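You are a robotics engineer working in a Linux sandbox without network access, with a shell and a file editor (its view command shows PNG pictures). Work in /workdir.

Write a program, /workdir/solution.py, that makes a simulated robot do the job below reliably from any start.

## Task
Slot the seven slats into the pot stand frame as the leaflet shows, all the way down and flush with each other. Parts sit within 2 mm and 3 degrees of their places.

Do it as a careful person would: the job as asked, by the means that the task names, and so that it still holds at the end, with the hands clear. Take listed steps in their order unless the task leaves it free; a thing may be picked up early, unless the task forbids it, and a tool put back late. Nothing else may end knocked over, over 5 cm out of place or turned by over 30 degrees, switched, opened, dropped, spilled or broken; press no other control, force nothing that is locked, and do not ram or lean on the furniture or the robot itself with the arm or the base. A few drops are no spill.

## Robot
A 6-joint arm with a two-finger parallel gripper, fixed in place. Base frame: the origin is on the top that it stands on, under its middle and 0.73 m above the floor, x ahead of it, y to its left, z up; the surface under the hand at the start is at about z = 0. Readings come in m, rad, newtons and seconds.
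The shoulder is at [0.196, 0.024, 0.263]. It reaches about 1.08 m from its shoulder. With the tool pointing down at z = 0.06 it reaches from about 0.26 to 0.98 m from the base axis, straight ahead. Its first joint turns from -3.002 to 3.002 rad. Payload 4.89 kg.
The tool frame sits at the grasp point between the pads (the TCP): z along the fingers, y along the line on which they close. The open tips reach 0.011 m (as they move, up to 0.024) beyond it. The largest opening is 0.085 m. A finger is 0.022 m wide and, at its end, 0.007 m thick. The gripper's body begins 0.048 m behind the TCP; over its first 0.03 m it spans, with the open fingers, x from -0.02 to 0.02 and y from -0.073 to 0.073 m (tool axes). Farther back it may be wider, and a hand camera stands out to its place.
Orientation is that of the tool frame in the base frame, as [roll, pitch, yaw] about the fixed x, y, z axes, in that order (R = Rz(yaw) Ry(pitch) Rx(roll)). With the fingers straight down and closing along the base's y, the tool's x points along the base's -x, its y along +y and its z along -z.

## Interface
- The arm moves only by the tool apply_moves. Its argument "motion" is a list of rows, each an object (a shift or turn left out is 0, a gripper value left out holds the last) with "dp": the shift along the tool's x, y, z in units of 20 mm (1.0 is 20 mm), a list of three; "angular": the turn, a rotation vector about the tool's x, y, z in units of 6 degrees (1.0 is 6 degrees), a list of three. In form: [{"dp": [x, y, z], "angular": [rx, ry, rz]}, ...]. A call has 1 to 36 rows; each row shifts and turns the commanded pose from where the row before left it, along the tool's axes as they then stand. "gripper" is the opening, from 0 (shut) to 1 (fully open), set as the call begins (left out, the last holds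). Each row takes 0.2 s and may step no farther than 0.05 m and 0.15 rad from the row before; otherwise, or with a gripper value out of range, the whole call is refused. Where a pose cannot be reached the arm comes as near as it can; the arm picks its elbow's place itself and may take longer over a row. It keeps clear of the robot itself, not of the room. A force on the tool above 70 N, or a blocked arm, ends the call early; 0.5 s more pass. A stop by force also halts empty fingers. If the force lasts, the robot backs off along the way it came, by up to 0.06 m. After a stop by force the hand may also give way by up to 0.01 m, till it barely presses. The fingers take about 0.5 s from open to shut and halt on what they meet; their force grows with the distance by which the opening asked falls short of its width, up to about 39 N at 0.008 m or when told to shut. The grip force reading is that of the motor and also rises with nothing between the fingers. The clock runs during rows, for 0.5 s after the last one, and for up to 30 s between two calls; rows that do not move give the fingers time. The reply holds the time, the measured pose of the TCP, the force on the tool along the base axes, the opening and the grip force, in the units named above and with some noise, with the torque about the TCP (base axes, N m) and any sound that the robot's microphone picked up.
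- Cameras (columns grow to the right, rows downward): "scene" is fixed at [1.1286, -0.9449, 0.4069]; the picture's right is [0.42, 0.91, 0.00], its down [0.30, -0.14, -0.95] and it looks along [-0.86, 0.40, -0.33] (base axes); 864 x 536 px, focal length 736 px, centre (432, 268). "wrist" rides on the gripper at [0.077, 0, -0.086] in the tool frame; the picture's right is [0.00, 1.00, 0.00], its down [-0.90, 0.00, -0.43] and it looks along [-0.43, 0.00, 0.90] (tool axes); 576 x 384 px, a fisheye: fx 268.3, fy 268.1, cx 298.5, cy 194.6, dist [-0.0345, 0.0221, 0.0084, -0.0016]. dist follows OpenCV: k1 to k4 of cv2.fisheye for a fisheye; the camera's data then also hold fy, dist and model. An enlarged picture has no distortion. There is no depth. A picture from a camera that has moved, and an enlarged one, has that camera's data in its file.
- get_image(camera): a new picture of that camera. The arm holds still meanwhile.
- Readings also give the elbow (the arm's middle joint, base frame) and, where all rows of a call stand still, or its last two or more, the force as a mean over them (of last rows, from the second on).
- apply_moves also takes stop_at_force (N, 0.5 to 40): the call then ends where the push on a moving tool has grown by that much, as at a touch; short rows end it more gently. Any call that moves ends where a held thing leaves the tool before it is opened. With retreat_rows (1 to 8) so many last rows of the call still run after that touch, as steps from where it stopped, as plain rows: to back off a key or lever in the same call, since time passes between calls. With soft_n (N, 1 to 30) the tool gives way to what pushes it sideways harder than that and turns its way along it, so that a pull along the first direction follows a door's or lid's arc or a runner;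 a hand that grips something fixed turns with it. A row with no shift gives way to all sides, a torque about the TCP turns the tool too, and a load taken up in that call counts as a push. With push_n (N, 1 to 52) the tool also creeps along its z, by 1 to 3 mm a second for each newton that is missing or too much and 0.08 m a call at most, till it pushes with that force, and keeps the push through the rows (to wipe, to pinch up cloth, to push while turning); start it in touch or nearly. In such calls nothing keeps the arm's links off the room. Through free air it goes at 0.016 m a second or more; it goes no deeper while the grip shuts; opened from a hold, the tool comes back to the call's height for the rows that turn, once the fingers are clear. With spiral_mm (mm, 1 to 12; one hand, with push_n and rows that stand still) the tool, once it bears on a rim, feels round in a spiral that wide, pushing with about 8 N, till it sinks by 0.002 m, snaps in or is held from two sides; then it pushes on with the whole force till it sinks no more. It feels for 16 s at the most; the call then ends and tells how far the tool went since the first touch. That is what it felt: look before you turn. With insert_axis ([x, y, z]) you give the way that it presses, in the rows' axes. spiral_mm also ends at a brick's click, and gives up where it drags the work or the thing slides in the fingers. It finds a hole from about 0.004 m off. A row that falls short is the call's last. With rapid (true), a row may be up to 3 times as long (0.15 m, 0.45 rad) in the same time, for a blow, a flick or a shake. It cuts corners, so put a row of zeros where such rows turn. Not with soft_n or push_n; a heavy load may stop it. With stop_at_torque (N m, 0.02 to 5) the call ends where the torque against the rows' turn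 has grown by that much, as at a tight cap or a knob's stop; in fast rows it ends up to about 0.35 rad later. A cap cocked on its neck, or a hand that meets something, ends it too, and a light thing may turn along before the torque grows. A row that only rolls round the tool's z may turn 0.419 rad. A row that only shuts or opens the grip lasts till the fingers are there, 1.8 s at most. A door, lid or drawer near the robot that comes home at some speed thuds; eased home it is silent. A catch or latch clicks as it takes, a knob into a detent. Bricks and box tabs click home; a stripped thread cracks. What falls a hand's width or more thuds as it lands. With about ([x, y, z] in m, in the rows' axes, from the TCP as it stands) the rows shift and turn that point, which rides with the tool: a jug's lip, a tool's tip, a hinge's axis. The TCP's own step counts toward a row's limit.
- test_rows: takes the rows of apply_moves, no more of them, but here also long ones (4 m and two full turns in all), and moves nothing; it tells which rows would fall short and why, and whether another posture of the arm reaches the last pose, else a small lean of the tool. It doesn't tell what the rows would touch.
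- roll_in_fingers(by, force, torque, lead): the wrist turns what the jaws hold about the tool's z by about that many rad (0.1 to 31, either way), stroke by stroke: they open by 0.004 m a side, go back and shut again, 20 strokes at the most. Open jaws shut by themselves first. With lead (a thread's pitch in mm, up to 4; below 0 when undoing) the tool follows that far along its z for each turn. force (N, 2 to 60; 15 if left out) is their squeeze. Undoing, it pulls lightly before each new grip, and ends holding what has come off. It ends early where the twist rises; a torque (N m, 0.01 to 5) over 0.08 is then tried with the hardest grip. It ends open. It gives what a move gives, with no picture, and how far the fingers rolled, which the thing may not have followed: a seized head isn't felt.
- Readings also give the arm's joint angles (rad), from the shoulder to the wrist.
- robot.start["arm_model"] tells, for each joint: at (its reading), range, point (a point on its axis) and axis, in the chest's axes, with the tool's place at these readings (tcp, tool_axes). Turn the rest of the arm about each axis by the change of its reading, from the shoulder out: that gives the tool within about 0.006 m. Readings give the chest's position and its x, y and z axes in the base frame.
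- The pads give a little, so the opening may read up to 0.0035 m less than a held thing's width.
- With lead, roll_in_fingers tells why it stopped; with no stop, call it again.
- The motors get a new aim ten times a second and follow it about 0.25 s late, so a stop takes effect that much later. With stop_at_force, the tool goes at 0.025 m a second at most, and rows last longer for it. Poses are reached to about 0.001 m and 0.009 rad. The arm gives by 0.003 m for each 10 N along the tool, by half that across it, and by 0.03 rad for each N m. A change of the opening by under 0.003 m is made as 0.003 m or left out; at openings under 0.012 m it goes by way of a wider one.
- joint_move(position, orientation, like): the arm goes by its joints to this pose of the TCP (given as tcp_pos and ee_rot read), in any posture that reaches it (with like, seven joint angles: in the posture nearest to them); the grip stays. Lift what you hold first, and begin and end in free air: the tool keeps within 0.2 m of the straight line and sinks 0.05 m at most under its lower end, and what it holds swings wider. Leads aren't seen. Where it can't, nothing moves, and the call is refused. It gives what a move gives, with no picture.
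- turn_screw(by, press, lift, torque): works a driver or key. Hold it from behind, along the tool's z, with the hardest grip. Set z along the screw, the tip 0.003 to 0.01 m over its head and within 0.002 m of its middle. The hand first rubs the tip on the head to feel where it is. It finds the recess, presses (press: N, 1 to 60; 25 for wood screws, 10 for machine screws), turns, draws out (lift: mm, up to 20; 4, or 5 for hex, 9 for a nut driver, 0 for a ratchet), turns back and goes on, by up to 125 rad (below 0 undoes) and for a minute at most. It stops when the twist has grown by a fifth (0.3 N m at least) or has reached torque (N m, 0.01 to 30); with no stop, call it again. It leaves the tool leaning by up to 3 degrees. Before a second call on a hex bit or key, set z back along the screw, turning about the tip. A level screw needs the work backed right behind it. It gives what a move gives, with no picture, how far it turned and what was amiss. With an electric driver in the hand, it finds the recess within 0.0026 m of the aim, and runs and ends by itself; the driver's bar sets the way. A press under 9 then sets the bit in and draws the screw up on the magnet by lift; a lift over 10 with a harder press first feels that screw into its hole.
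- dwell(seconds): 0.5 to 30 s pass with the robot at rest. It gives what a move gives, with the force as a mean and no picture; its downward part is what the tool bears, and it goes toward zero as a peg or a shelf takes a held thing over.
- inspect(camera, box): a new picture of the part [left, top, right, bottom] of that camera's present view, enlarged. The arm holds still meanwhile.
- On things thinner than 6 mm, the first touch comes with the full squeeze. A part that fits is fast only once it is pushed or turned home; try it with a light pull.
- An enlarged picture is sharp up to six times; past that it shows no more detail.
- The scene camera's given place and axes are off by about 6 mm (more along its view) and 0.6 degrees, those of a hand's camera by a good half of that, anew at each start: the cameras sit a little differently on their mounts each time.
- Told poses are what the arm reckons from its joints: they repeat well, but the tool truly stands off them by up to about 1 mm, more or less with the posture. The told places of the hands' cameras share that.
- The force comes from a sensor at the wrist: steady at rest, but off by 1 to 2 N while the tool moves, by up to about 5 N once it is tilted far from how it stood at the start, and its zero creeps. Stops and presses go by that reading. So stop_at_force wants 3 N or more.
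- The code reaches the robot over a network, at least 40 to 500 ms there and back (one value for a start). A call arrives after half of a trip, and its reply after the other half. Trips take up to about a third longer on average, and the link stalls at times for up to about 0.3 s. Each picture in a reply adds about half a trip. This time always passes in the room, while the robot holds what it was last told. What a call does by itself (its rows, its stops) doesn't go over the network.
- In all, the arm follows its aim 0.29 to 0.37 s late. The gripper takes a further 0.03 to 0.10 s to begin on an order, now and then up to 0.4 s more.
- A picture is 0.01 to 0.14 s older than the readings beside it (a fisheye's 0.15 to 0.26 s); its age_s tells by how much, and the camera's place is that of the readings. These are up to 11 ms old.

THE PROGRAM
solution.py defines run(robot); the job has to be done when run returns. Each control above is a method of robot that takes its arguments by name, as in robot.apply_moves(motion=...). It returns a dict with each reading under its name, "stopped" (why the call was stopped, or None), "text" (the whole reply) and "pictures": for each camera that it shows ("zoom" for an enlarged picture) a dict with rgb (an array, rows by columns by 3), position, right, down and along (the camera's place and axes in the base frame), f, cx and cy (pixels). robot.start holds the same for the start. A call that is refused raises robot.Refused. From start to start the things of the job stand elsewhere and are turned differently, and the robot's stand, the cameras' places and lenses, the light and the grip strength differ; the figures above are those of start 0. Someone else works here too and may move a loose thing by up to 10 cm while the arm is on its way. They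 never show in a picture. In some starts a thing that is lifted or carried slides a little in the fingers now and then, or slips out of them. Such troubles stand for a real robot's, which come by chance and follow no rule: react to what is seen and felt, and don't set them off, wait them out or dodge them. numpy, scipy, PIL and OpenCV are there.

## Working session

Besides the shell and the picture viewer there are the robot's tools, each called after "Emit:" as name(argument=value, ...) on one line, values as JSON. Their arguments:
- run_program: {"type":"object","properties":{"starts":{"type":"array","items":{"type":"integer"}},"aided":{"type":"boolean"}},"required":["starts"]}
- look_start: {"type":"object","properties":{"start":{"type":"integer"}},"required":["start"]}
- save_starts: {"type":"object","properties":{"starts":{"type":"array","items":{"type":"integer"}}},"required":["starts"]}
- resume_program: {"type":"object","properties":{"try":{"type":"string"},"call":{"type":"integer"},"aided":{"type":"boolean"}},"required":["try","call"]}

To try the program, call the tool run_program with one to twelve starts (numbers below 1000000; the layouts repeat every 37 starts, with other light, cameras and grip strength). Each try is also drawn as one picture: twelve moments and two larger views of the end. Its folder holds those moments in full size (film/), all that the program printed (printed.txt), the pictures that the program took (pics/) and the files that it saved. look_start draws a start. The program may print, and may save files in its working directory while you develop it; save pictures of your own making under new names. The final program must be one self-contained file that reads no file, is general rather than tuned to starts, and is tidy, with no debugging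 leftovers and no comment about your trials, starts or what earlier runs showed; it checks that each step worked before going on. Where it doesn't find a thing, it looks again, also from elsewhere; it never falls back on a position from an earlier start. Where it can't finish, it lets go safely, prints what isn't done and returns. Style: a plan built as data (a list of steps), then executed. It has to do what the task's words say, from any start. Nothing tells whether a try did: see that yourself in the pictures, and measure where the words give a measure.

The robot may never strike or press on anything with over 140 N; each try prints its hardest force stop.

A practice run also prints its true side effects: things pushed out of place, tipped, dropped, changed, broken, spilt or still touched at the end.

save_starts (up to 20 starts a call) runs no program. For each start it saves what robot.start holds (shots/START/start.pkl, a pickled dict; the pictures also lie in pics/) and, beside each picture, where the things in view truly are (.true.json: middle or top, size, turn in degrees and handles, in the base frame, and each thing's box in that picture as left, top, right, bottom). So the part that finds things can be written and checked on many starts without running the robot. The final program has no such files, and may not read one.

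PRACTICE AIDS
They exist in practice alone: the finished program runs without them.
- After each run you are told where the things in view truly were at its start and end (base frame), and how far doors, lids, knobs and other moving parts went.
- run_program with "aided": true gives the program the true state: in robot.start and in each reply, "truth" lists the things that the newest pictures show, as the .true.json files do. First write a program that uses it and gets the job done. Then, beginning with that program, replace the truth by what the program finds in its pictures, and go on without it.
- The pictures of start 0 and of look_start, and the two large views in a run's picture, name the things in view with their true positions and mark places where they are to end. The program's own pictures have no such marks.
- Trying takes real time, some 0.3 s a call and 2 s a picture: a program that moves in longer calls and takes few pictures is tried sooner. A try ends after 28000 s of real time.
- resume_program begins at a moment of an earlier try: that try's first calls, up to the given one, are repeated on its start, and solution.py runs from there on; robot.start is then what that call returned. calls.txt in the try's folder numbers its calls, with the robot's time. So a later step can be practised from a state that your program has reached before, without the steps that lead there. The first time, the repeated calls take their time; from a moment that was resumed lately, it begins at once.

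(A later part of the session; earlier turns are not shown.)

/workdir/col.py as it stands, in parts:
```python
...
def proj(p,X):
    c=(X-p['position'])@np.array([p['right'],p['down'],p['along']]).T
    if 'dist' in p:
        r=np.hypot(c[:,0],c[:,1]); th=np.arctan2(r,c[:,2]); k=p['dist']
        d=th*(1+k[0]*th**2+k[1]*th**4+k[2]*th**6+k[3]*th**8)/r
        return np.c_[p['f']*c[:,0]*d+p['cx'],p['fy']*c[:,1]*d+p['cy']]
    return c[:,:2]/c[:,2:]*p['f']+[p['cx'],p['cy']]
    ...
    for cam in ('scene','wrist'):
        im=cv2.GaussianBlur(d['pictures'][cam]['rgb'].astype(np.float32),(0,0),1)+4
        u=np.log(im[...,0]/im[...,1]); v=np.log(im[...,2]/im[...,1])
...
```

```bash
cd /workdir; cat > p1_geometry.py <<'EOF'
"""Assemble the lattice pot stand: seven half-lapped slats go into a pocketed frame."""
import itertools
from collections import namedtuple

import cv2
import numpy as np
from scipy.spatial.transform import Rotation

MM = 0.001
DEG = np.pi / 180

# ------------------------------------------------------------------ the parts
# A part's own axes lie at its middle: x along its length, z up as it sits in the stand.

PITCH = 36 * MM
NOTCH = 13 * MM
HEIGHT = 20 * MM
THICK = 12 * MM
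POCKET_FLOOR = 8 * MM
FRAME_OUTER = np.array([188, 152]) * MM
FRAME_INNER = np.array([148, 112]) * MM
POCKET_REACH = 8 * MM
LENGTH = {"long": 163 * MM, "short": 127 * MM}
NOTCHES = {"long": PITCH * np.array([-1.5, -0.5, 0.5, 1.5]), "short": PITCH * np.array([-1, 0, 1])}
NOTCH_SIDE = {"long": 1, "short": -1}
SIGNS = np.array(list(itertools.product((-1, 1), repeat=3)))


def block(low, high, chamfer=0.0, bevel=0.0):
    """Corners of a box, chamfered in its x-z profile and bevelled along its y faces."""
    low, high = np.array(low, float), np.array(high, float)
    cuts = {(chamfer, bevel, 0), (0, bevel, chamfer), (chamfer, 0, bevel), (bevel, 0, chamfer)}
    return np.vstack([(low + high) / 2 + SIGNS * ((high - low) / 2 - cut) for cut in sorted(cuts)])


def spans_between(notches, half_length):
    """The stretches of a bar that its notches leave standing."""
    marks = [-half_length, *np.add.outer(notches, [-NOTCH / 2, NOTCH / 2]).ravel(), half_length]
    return list(zip(marks[::2], marks[1::2]))


def slat_solids(size):
    """A slat as convex pieces: its teeth and the back that joins them."""
    half, y, z = LENGTH[size] / 2, THICK / 2, HEIGHT / 2
    teeth = [block((a, -y, -z), (b, y, z), 1.2 * MM, 0.45 * MM)
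             for a, b in spans_between(NOTCHES[size], half)]
    low, high = sorted((0, -NOTCH_SIDE[size] * z))
    return teeth + [block((5 * MM - half, -y, low), (half - 5 * MM, y, high), 0, 0.45 * MM)]


def frame_solids():
    """The frame as its four walls."""
    (ox, oy), (ix, iy), z = FRAME_OUTER / 2, FRAME_INNER / 2, HEIGHT / 2
    return [block((ix, -oy, -z), (ox, oy, z)), block((-ox, -oy, -z), (-ix, oy, z)),
            block((-ox, iy, -z), (ox, oy, z)), block((-ox, -oy, -z), (ox, -iy, z))]


SOLIDS = {"long": slat_solids("long"), "short": slat_solids("short"), "frame": frame_solids()}


# ------------------------------------------------------------------ poses (4 x 4)

def make_pose(position=(0, 0, 0), rotation=(0, 0, 0)):
    """A pose from a position and a rotation, given as a matrix or a rotation vector."""
    rotation = np.asarray(rotation, float)
    pose = np.eye(4)
    pose[:3, :3] = rotation if rotation.ndim == 2 else Rotation.from_rotvec(rotation).as_matrix()
    pose[:3, 3] = position
    return pose


def level_pose(x, y, z, yaw):
    return make_pose((x, y, z), (0, 0, yaw))


HALF_TURN = level_pose(0, 0, 0, np.pi)
FLIP = make_pose(rotation=(np.pi, 0, 0))


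def inverse(pose):
    return np.linalg.inv(pose)


def carry(pose, points):
    return np.asarray(points) @ pose[:3, :3].T + pose[:3, 3]


def raised(pose, by):
    return make_pose((0, 0, by)) @ pose


def at_height(pose, z):
    return raised(pose, z - pose[2, 3])


def yaw_of(pose):
    return np.arctan2(pose[1, 0], pose[0, 0])


def wrap(angle, period=2 * np.pi):
    return (angle + period / 2) % period - period / 2


def turn_of(pose):
    return Rotation.from_matrix(pose[:3, :3]).as_rotvec()


def nudged(pose, change):
    """The pose shifted and turned along its own axes."""
    return pose @ make_pose(change[:3], change[3:6])


def distance(a, b):
    """Level distance between two poses."""
    return float(np.linalg.norm(a[:2, 3] - b[:2, 3]))


EOF
cat > p2_vision.py <<'EOF'
# ------------------------------------------------------------------ seeing

def ramp(value, start, end):
    return np.clip((value - start) / (end - start), 0, 1)


def colour_layers(rgb):
    """How much each pixel looks like the mat, the frame, a red or a pale slat.

    Hues are taken relative to the mat's, which cancels the camera's colour cast.
    """
    soft = cv2.GaussianBlur(rgb, (0, 0), 0.8) + 4
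    r, g, b = cv2.split(soft)
    warm, blue = np.log(r / g), np.log(b / g)
    greenish = (warm < -0.03) & (blue < 0.03) & (g > 50)
    mat_warm, mat_blue, mat_level = -0.13, -0.13, 140.0
    if greenish.mean() > 0.02:
        mat_warm, mat_blue = np.median(warm[greenish]), np.median(blue[greenish])
        mat_level = np.median(g[greenish])
    warm, blue = warm - mat_warm, blue - mat_blue
    redness = (r * np.exp(-mat_warm - 0.13) - g) / mat_level
    yellow = ramp(-blue - 0.35 * warm, -0.02, 0.08)
    pale = ramp(warm, 0.10, 0.18) * ramp(warm, 0.75, 0.6) * yellow * ramp(g / mat_level, 0.15, 0.25)
    red = np.maximum(ramp(warm, 0.68, 0.85), ramp(redness, 0.26, 0.36)) * (1 - pale)
    brown = ramp(warm, 0.17, 0.26) * (1 - red) * (1 - pale)
    mat = ramp(warm, 0.15, 0.07) * ramp(warm + blue, 0.22, 0.12) * ramp(warm, -0.35, -0.25)
    return {name: layer.astype(np.float32) for name, layer in
            dict(mat=mat, brown=brown, red=red, pale=pale).items()}


class View:
    """One picture, with its camera's told pose and that pose corrected for the mount."""

    def __init__(self, picture, mount=np.eye(4)):
        axes = np.column_stack([picture["right"], picture["down"], picture["along"]])
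        self.told = make_pose(picture["position"], Rotation.from_matrix(axes).as_matrix())
        self.pose = self.told @ mount
        self.focal = np.array([picture["f"], picture.get("fy", picture["f"])])
        self.centre = np.array([picture["cx"], picture["cy"]]) - 0.5
        self.fisheye = picture.get("dist")
        self.rgb = np.asarray(picture["rgb"], np.float32)
        self.layers = colour_layers(self.rgb)

    def project(self, points, pose=None):
        """Pixels of base-frame points; those behind the camera land outside the picture."""
        local = carry(inverse(self.pose if pose is None else pose), points)
        flat = local[..., :2] / np.maximum(local[..., 2:], 1e-4)
        if self.fisheye is not None:
            radius = np.maximum(np.linalg.norm(flat, axis=-1, keepdims=True), 1e-9)
            angle = np.arctan(radius)
            flat = flat / radius * angle * np.polyval([*self.fisheye[::-1], 1], angle ** 2)
        return np.clip(flat * self.focal + self.centre, -5000, 5000)

    def contains(self, pixels, margin=0):
        size = np.array(self.rgb.shape[1::-1]) - 1
        return np.all((pixels >= margin) & (pixels <= size - margin), axis=-1)

    def layer_at(self, name, points):
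        return sample(self.layers[name], self.project(points))

    def cover(self, bodies):
        """Mask of the pixels that the convex bodies (base-frame corners) cover."""
        mask = np.zeros(self.rgb.shape[:2], np.uint8)
        for body in bodies:
            hull = cv2.convexHull(np.round(self.project(body) * 16).astype(np.int32))
            cv2.fillConvexPoly(mask, hull, 1, shift=4)
        return mask


def sample(image, pixels):
    """Bilinear values at the pixels; zero outside the picture."""
    pixels = np.asarray(pixels, np.float32)
    grid = pixels if pixels.ndim == 3 else pixels[None]
    values = cv2.remap(image, grid, None, cv2.INTER_LINEAR)
    return values if pixels.ndim == 3 else values[0]


def placed_solids(shape, pose):
    return [carry(pose, solid) for solid in SOLIDS[shape]]


Edges = namedtuple("Edges", "view points normals pixels")


def outline(view, shape, pose, hidden, spacing=4.0):
    """Points of the part's silhouette, in its own axes, with their outward picture normals."""
    points, normals = [np.zeros((0, 3))], [np.zeros((0, 2))]
    for solid in SOLIDS[shape]:
        pixels = view.project(carry(pose, solid))
        hull = cv2.convexHull(pixels.astype(np.float32), returnPoints=False).ravel()
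        for a, b in zip(hull, np.roll(hull, -1)):
            step = pixels[b] - pixels[a]
            length = np.linalg.norm(step)
            count = min(int((length - 2) / spacing), 120)
            if count > 0:
                share = (np.arange(count)[:, None] + 1) / (count + 1)
                points.append(solid[a] + share * (solid[b] - solid[a]))
                normals.append(np.tile([step[1] / length, -step[0] / length], (count, 1)))
    points, normals = np.vstack(points), np.vstack(normals)
    if not len(points):
        return points, normals
    pixels = view.project(carry(pose, points))
    covered = view.cover(placed_solids(shape, pose) + list(hidden)).astype(np.float32)
    keep = view.contains(pixels, 5) & (sample(covered, pixels + 3 * normals) < 0.3)
    if shape == "frame":
        keep &= np.any(np.abs(points[:, :2]) > FRAME_OUTER / 2 - MM, axis=1)
    return points[keep], normals[keep]


def find_edges(view, shape, colour, pose, reach, hidden=()):
    """Search across the silhouette, up to reach (m) each way, for where the part ends."""
    points, normals = outline(view, shape, pose, hidden)
    if not len(points):
        return Edges(view, points, normals, normals)
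    depth = np.linalg.norm(pose[:3, 3] - view.pose[:3, 3])
    span = int(max(3, reach * view.focal[0] / depth)) + 4
    offsets = np.arange(-span, span + 0.1, 0.5)
    starts = view.project(carry(pose, points))
    lines = starts[:, None] + offsets[None, :, None] * normals[:, None]
    side = normals[:, None, ::-1] * [1, -1]

    def profile(image):
        return sum(sample(image, lines + k * side) for k in (-1, 0, 1)) / 3

    if shape == "frame":
        own = 1 - profile(view.layers["mat"])
    else:
        own = profile(view.layers[colour])
    drop = np.zeros_like(own)
    drop[:, 6:-6] = (own[:, :-12] + own[:, 3:-9] - own[:, 9:-3] - own[:, 12:]) / 2
    rough = np.argmax(drop * (1 - 0.3 * np.abs(offsets) / span), axis=1)
    rows = np.arange(len(points))
    colours = profile(view.rgb)
    hue = colours - 0.75 * colours.mean(axis=2, keepdims=True)
    slope = np.zeros_like(own)
    slope[:, 1:-1] = np.sum((hue[:, 2:] - hue[:, :-2]) ** 2, axis=2)
    slope *= np.abs(np.arange(len(offsets)) - rough[:, None]) <= 5
    weight = np.maximum(slope - 0.3 * slope.max(axis=1, keepdims=True), 0) + 1e-9
    found = (weight * offsets).sum(axis=1) / weight.sum(axis=1)
    pixels = starts + found[:, None] * normals
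    keep = (drop[rows, rough] > 0.45) & view.contains(pixels, 5)
    return Edges(view, points[keep], normals[keep], pixels[keep])


def edge_errors(edges, pose, camera=None):
    """Pixels by which the model's silhouette lies outside the edges found."""
    pixels = edges.view.project(carry(pose, edges.points), camera)
    return np.sum((pixels - edges.pixels) * edges.normals, axis=1)


def robust_solve(errors, freedom, start, scale):
    """Least squares that discounts errors beyond scale, with priors of width freedom about zero."""
    freedom = np.asarray(freedom, float)
    values = np.array(start, float)
    free = np.flatnonzero(freedom > 0)
    for _ in range(3):
        error = errors(values)
        slopes = np.column_stack([(errors(values + 1e-5 * np.eye(len(values))[k]) - error) / 1e-5
                                  for k in free])
        step = np.zeros(len(free))
        for _ in range(6):
            weight = 1 / (1 + ((error + slopes @ step) / scale) ** 2) / (2 * scale) ** 2
            normal = slopes.T @ (slopes * weight[:, None]) + np.diag(freedom[free] ** -2)
            step = -np.linalg.solve(normal, slopes.T @ (weight * error)
                                    + values[free] / freedom[free] ** 2)
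        values[free] += step
    return values


Fit = namedtuple("Fit", "pose support edges")
ON_TABLE = (20 * MM, 20 * MM, 0, 0, 0, 10 * DEG)


def fit_part(views, shape, colour, guess, freedom=ON_TABLE, reach=6 * MM, hidden=()):
    """Move the part's model from the guess until its silhouette lies on the pictures' edges.

    The support is the share of the visible silhouette that agrees with an edge.
    """
    change = np.zeros(6)
    for share, scale in ((1, 3.0), (0.7, 1.5), (0.35, 0.8), (0, 0.5), (0, 0.4)):
        edges = [find_edges(view, shape, colour, nudged(guess, change), reach * share, hidden)
                 for view in views]
        if sum(len(e.points) for e in edges) < 12:
            return Fit(guess, 0.0, edges)
        change = robust_solve(
            lambda c: np.concatenate([edge_errors(e, nudged(guess, c)) for e in edges]),
            freedom, change, scale)
    pose = nudged(guess, change)
    agreeing = sum(np.sum(np.abs(edge_errors(e, pose)) < 1.3) for e in edges)
    visible = sum(len(outline(view, shape, pose, hidden)[0]) for view in views)
    return Fit(pose, agreeing / max(visible, 1), edges)


def fit_mount(views, frame):
    """The hand camera's error on its mount, from views of the frame from several sides."""
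    values = np.zeros(12)
    freedom = [5 * MM] * 3 + [0.6 * DEG] * 3 + list(ON_TABLE)
    for reach, scale in ((10 * MM, 4.0), (5 * MM, 1.5), (2 * MM, 0.6), (0, 0.4)):
        edges = [find_edges(view, "frame", "brown", nudged(frame, values[6:]), reach)
                 for view in views]
        values = robust_solve(
            lambda v: np.concatenate([edge_errors(e, nudged(frame, v[6:]), nudged(e.view.told, v))
                                      for e in edges]), freedom, values, scale)
        for view in views:
            view.pose = nudged(view.told, values)
    return nudged(np.eye(4), values), nudged(frame, values[6:])


EOF
cat > dev.py <<'EOF'
import pickle,json,glob,os,sys,time
import numpy as np
np.set_printoptions(suppress=True,precision=2,linewidth=200)
for f in sorted(glob.glob('/workdir/p[0-9]_*.py')): exec(compile(open(f).read(),f,'exec'))
def draw(view,fits,k=1):
    im=cv2.resize(view.rgb[...,::-1].astype(np.uint8),None,fx=k,fy=k,interpolation=cv2.INTER_CUBIC)
    for shape,fit in fits:
        pts,_=outline(view,shape,fit.pose,())
        if len(pts):
            for p in (view.project(carry(fit.pose,pts))+.5)*k-.5: cv2.circle(im,tuple(np.round(p*16).astype(int)),8,(0,255,255),-1,shift=4)
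        for e in fit.edges:
            if e.view is view and len(e.points):
                er=edge_errors(e,fit.pose)
                for p,r in zip((e.pixels+.5)*k-.5,er): cv2.circle(im,tuple(np.round(p*16).astype(int)),10,(255,0,0) if abs(r)<1.3 else (255,0,255),-1,shift=4)
    return im
def layers(v):
    L=v.layers
    return np.clip(L['mat'][...,None]*[0,120,0]+L['red'][...,None]*[0,0,255]+L['pale'][...,None]*[0,255,255]+L['brown'][...,None]*[255,80,80],0,255).astype(np.uint8)
def mosaic(ims,n,name='/workdir/viz/a.png',s=1):
    h=max(i.shape[0] for i in ims); w=max(i.shape[1] for i in ims)
    ims=[cv2.copyMakeBorder(i,0,h-i.shape[0],0,w-i.shape[1],0) for i in ims]
    while len(ims)%n: ims.append(np.zeros_like(ims[0]))
    o=np.vstack([np.hstack(ims[i:i+n]) for i in range(0,len(ims),n)])
    cv2.imwrite(name,o if s==1 else cv2.resize(o,None,fx=s,fy=s,interpolation=cv2.INTER_AREA))
def p6(T): return np.r_[T[:3,3]*1000,np.degrees(Rotation.from_matrix(T[:3,:3]).as_euler('xyz'))]
def loadpic(path):
    d=json.load(open(path.replace('.png','.json'))); d['rgb']=cv2.imread(path)[...,::-1].copy(); return d
EOF
cat > t1.py <<'EOF'
exec(open('dev.py').read())
ims=[]
for run,fr in (('007_start1',(0.246,-0.618,-126)),('007_start3',(0.197,-0.713,133))):
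    L=pickle.load(open(f'runs/{run}/log.pkl','rb'))
    for tag,key in (('calz','zoom'),('cal','wrist')):
        vs=[View(r['pictures'][key]) for t,r in L if t==tag]
        t0=time.time()
        m,F=fit_mount(vs,level_pose(fr[0],fr[1],0.01,fr[2]*DEG))
        print(run,tag,p6(m),p6(F),time.time()-t0)
        for v in vs:
            f=fit_part([v],'frame','brown',F,(0.02,0.02,0.02,0,0,0.1))
            e=edge_errors(f.edges[0],f.pose)
            print('   ',p6(inverse(F)@f.pose),round(f.support,2),len(e),np.median(abs(e)).round(2))
        if tag=='calz': ims+= [draw(vs[1],[('frame',fit_part([vs[1]],'frame','brown',F))]),layers(vs[0]),layers(vs[4])]
mosaic(ims,3)
L=pickle.load(open('runs/008_start0/log.pkl','rb'))
F=level_pose(.314,-.728,.01,131*DEG)
ref=None
for tag,p,R,r,z in L:
    v=View(list(z['pictures'].values())[0])
    f=fit_part([v],'frame','brown',F,(0.02,0.02,0.02,0,0,0.1))
    tool=make_pose(r['tcp_pos'],Rotation.from_euler('xyz',r['ee_rot']).as_matrix())
    if ref is None: ref=inverse(tool)@v.told
    print(tag,'frame',p6(inverse(F)@f.pose),round(f.support,2),'cam-tool',p6(inverse(tool)@v.told@inverse(ref)))
EOF
python3 t1.py
```

```text
007_start1 calz [-3.33  3.06  2.5  -0.07  0.5  -0.09] [ 245.06 -618.62   10.      0.      0.   -125.12] 0.12546038627624512
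    [ 0.21 -0.09  0.17  0.    0.   -0.05] 1.0 288 0.1
    [-0.04 -0.02 -0.07  0.    0.   -0.04] 1.0 411 0.11
    [-0.04  0.06  0.27  0.    0.    0.02] 0.99 380 0.1
    [ 0.14 -0.06 -0.23  0.    0.    0.04] 1.0 407 0.19
    [ 0.09 -0.13  0.13  0.    0.    0.09] 1.0 306 0.24
    [-0.1   0.13  0.11  0.    0.    0.01] 1.0 413 0.14
007_start1 cal [-3.09  3.14  2.56 -0.11  0.44  0.19] [ 244.99 -618.62   10.      0.      0.   -125.41] 0.09937071800231934
    [ 0.15 -0.14  0.16  0.    0.   -0.05] 0.99 156 0.1
    [-0.07 -0.12 -0.01  0.    0.   -0.02] 1.0 218 0.13
    [-0.    0.12  0.13  0.    0.   -0.01] 0.99 205 0.1
    [ 0.25 -0.07 -0.17  0.    0.    0.03] 0.98 220 0.12
    [ 0.01 -0.18 -0.09  0.    0.    0.09] 0.99 164 0.15
    [-0.15  0.2   0.1   0.    0.    0.03] 0.99 218 0.15
007_start3 calz [ 1.11  1.2  -0.84 -0.17 -0.17  0.2 ] [ 198.02 -712.19   10.      0.      0.    132.35] 0.1062922477722168
    [ 0.04 -0.04  0.01  0.    0.   -0.02] 1.0 285 0.11
    [-0.06  0.01 -0.09  0.    0.   -0.04] 1.0 403 0.14
    [ 0.07  0.1  -0.19  0.    0.    0.  ] 1.0 374 0.11
    [-0.07 -0.05  0.06  0.    0.    0.02] 1.0 404 0.14
    [0.09 0.01 0.32 0.   0.   0.04] 0.99 304 0.14
    [-0.04  0.02  0.22  0.    0.   -0.02] 1.0 404 0.21
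007_start3 cal [ 0.72  1.2  -0.91 -0.22 -0.03  0.  ] [ 198.05 -712.13   10.      0.      0.    132.59] 0.09311985969543457
    [-0.05  0.07 -0.51  0.    0.   -0.  ] 0.99 155 0.1
    [-0.19  0.06 -0.22  0.    0.   -0.04] 0.99 217 0.09
    [ 0.06 -0.16 -0.    0.    0.    0.12] 1.0 201 0.17
    [-0.07 -0.15  0.17  0.    0.   -0.02] 0.99 216 0.1
    [0.18 0.11 0.03 0.   0.   0.08] 0.99 168 0.13
    [ 0.03  0.02  0.23  0.    0.   -0.02] 0.99 219 0.14
x frame [ 0.41 -0.9   2.66  0.    0.   -0.45] 0.78 cam-tool [ 0.  0.  0. -0.  0.  0.]
x frame [ 0.41 -0.91  2.65  0.    0.   -0.45] 0.78 cam-tool [-0.  0. -0. -0. -0.  0.]
x frame [ 0.42 -0.9   2.65  0.    0.   -0.45] 0.78 cam-tool [ 0.    0.01  0.   -0.    0.   -0.  ]
x frame [ 0.21 -1.03  2.98  0.    0.   -0.45] 0.78 cam-tool [-0.44  0.2  -0.42 -0.02 -0.01 -0.  ]
x frame [ 0.21 -1.03  2.98  0.    0.   -0.45] 0.77 cam-tool [-0.44  0.2  -0.42 -0.02 -0.01 -0.  ]
x frame [ 0.21 -1.03  2.99  0.    0.   -0.44] 0.78 cam-tool [-0.44  0.2  -0.42 -0.02 -0.01 -0.  ]
x frame [ 0.21 -1.03  2.89  0.    0.   -0.45] 0.78 cam-tool [-0.43  0.2  -0.31 -0.02 -0.01 -0.  ]
x frame [ 0.29 -1.02  2.78  0.    0.   -0.47] 0.78 cam-tool [-0.27  0.18 -0.2  -0.02  0.    0.01]
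x frame [ 0.29 -1.03  2.78  0.    0.   -0.47] 0.78 cam-tool [-0.27  0.18 -0.2  -0.02  0.    0.01]
x frame [ 0.29 -1.03  2.78  0.    0.   -0.47] 0.78 cam-tool [-0.27  0.18 -0.2  -0.02  0.    0.01]
yaw frame [ 0.3  -1.11  2.62  0.    0.   -0.44] 0.79 cam-tool [-0.2   0.27 -0.01 -0.02 -0.   -0.01]
yaw frame [ 0.3  -1.11  2.62  0.    0.   -0.44] 0.78 cam-tool [-0.2   0.27 -0.01 -0.02 -0.   -0.01]
yaw frame [ 0.2  -0.76  2.84  0.    0.   -0.45] 0.78 cam-tool [-0.33 -0.03 -0.2   0.01  0.    0.02]
yaw frame [ 0.2  -0.77  2.84  0.    0.   -0.45] 0.78 cam-tool [-0.33 -0.02 -0.2   0.01  0.    0.02]
yaw frame [ 0.2  -0.76  2.83  0.    0.   -0.45] 0.78 cam-tool [-0.33 -0.02 -0.2   0.01  0.    0.02]
z frame [ 0.28 -0.94  2.74  0.    0.   -0.45] 0.78 cam-tool [-0.2   0.22 -0.1   0.   -0.   -0.  ]
z frame [ 0.33 -1.02  2.78  0.    0.   -0.46] 0.78 cam-tool [-0.23  0.1  -0.12 -0.02 -0.02  0.01]
z frame [ 0.23 -1.04  2.81  0.    0.   -0.44] 0.78 cam-tool [-0.35  0.28 -0.21 -0.02 -0.   -0.01]
z frame [ 0.33 -1.18  2.88  0.    0.   -0.44] 0.78 cam-tool [-0.35  0.41 -0.32 -0.01 -0.01 -0.01]
z frame [ 0.27 -0.96  2.86  0.    0.   -0.44] 0.82 cam-tool [-0.25 -0.03 -0.13 -0.02 -0.02 -0.  ]
z frame [ 0.25 -0.85  2.77  0.    0.   -0.44] 0.81 cam-tool [-0.14  0.03 -0.1  -0.   -0.   -0.01]
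z frame [ 0.31 -0.87  2.89  0.    0.   -0.44] 0.8 cam-tool [-0.39 -0.18 -0.32 -0.01 -0.01 -0.  ]
z frame [ 0.05 -1.04  2.53  0.    0.   -0.43] 0.79 cam-tool [-0.44  0.07 -0.01 -0.02 -0.01 -0.01]
box frame [ 0.52 -0.    0.08  0.    0.   -0.43] 1.0 cam-tool [-0.38 -0.01 -0.02 -0.02 -0.01 -0.01]
box frame [ 0.03 -1.09  2.54  0.    0.   -0.42] 0.77 cam-tool [-0.44  0.07 -0.01 -0.02 -0.01 -0.01]
box frame [ 0.4  -0.    0.06  0.    0.   -0.51] 1.0 cam-tool [-0.44  0.07 -0.01 -0.02 -0.01 -0.01]
box frame [ 0.05 -1.02  2.48  0.    0.   -0.4 ] 0.73 cam-tool [-0.44  0.07 -0.01 -0.02 -0.01 -0.01]
```

View /workdir/viz/a.png

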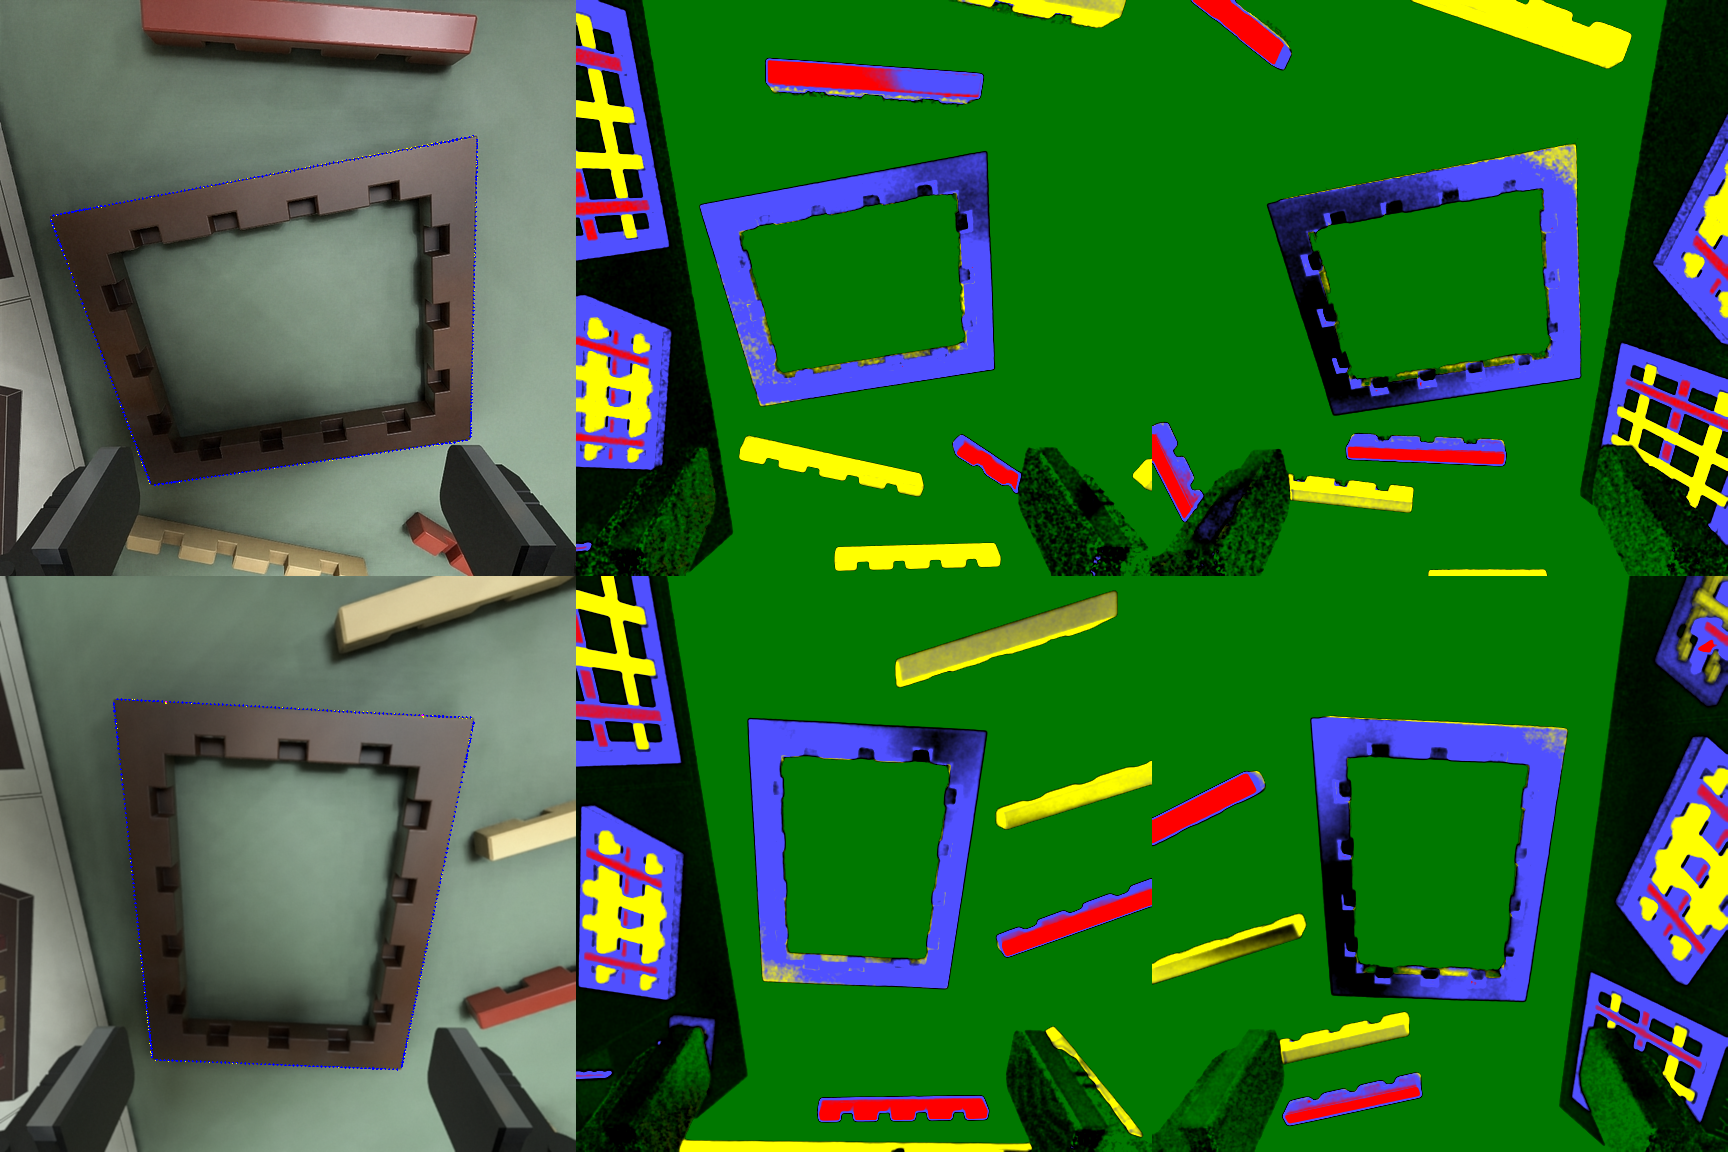

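```bash
cd /workdir; cat > reach.py <<'EOF'
import pickle,json,numpy as np
np.set_printoptions(suppress=True,precision=3,linewidth=200)
for s in range(37):
    d=pickle.load(open(f'shots/{s}/start.pkl','rb'))
    j1=np.array(d['arm_model']['point'][0])+d['chest position']
    th={}
    for c in ('scene','wrist'):
        for t in json.load(open(f'shots/{s}/pics/000_{c}.true.json'))['things']:
            th[(t['name'],tuple(t['centre']))]=t
    o=[]
    for t in th.values():
        if 'slat' in t['name'] or 'frame' in t['name']:
            v=np.array(t['centre'][:2])-j1[:2]; r=np.linalg.norm(v)
            a=(t['yaw']-np.degrees(np.arctan2(v[1],v[0]))+90)%180-90
            if r>0.89 or 'frame' in t['name']: o.append(f"{t['name'].replace(' slat','').replace('pot stand ','')} r={r:.3f} a={a:.0f}")
    print(s,j1,'; '.join(o))
EOF
python3 reach.py
```

```text
0 [ 0.06  -0.     0.263] frame r=0.771 a=22; long pale r=0.939 a=-75; long pale r=0.982 a=-73
1 [0.06  0.    0.263] frame r=0.645 a=-53
2 [0.06  0.    0.263] frame r=0.715 a=31; long pale r=0.928 a=-67; long pale r=0.909 a=-67
3 [0.06  0.    0.263] frame r=0.726 a=32; long red r=0.914 a=-65
4 [0.06  0.    0.263] frame r=0.715 a=25; long red r=0.954 a=-75
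5 [0.06  0.    0.263] frame r=0.758 a=38; long pale r=0.934 a=26; long pale r=0.974 a=-87
6 [0.06  0.    0.263] frame r=0.774 a=35; long pale r=0.928 a=-75; long red r=0.906 a=-73; long pale r=0.955 a=-71
7 [0.06  0.    0.263] frame r=0.728 a=-70; long pale r=0.933 a=-69; long pale r=0.898 a=-73
8 [ 0.06  -0.     0.263] frame r=0.774 a=85; long pale r=0.911 a=-69; long pale r=0.983 a=-76
9 [0.06  0.    0.263] frame r=0.746 a=-64; long red r=0.895 a=-40; long pale r=0.981 a=-76
10 [0.06  0.    0.263] frame r=0.685 a=32; long pale r=0.918 a=-71
11 [ 0.06  -0.     0.263] frame r=0.649 a=33; long pale r=0.907 a=-63
12 [ 0.06  -0.     0.263] frame r=0.712 a=8
13 [0.06  0.    0.263] frame r=0.800 a=26; long pale r=0.980 a=-75; long red r=0.920 a=-67; long pale r=1.027 a=-81
14 [0.06  0.    0.263] frame r=0.739 a=19; long pale r=0.927 a=-71; long pale r=0.975 a=-79
15 [0.06  0.    0.263] frame r=0.711 a=26; long pale r=0.949 a=-80
16 [ 0.06  -0.     0.263] frame r=0.683 a=19; long pale r=0.904 a=71
17 [ 0.06  -0.     0.263] frame r=0.689 a=30
18 [0.06  0.    0.263] frame r=0.694 a=-59
19 [0.06  0.    0.263] frame r=0.765 a=43; long pale r=0.904 a=-59; long pale r=0.951 a=-66
20 [ 0.06  -0.     0.263] frame r=0.668 a=-76; long pale r=0.929 a=-82
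21 [0.06  0.    0.263] frame r=0.686 a=11; long pale r=0.901 a=-56
22 [0.06  0.    0.263] frame r=0.753 a=28; long pale r=0.950 a=-77
23 [ 0.06  -0.     0.263] frame r=0.745 a=30; long pale r=0.936 a=-69; long pale r=0.956 a=-78
24 [ 0.06  -0.     0.263] frame r=0.731 a=-68; long pale r=0.909 a=-84; long pale r=0.963 a=-82
25 [0.06  0.    0.263] frame r=0.702 a=-84
26 [ 0.06  -0.     0.263] frame r=0.611 a=-72
27 [ 0.06  -0.     0.263] frame r=0.805 a=-35; long pale r=0.922 a=-12; long pale r=1.022 a=-78
28 [ 0.06  -0.     0.263] frame r=0.743 a=-53
29 [ 0.06  -0.     0.263] frame r=0.679 a=19
30 [0.06  0.    0.263] frame r=0.746 a=17; long pale r=0.966 a=-67
31 [0.06  0.    0.263] frame r=0.784 a=54; long pale r=0.908 a=-66; long pale r=0.960 a=-78
32 [0.06  0.    0.263] frame r=0.769 a=34; long pale r=0.981 a=-60; long pale r=0.953 a=-86
33 [0.06  0.    0.263] frame r=0.791 a=30; long red r=0.901 a=-79; long pale r=0.981 a=-54
34 [0.06  0.    0.263] frame r=0.647 a=27; long pale r=0.891 a=-72
35 [0.06  0.    0.263] frame r=0.728 a=-45; long pale r=0.930 a=-51
36 [ 0.06  -0.     0.263] frame r=0.705 a=-54; long pale r=0.904 a=84; short red r=0.907 a=87
```

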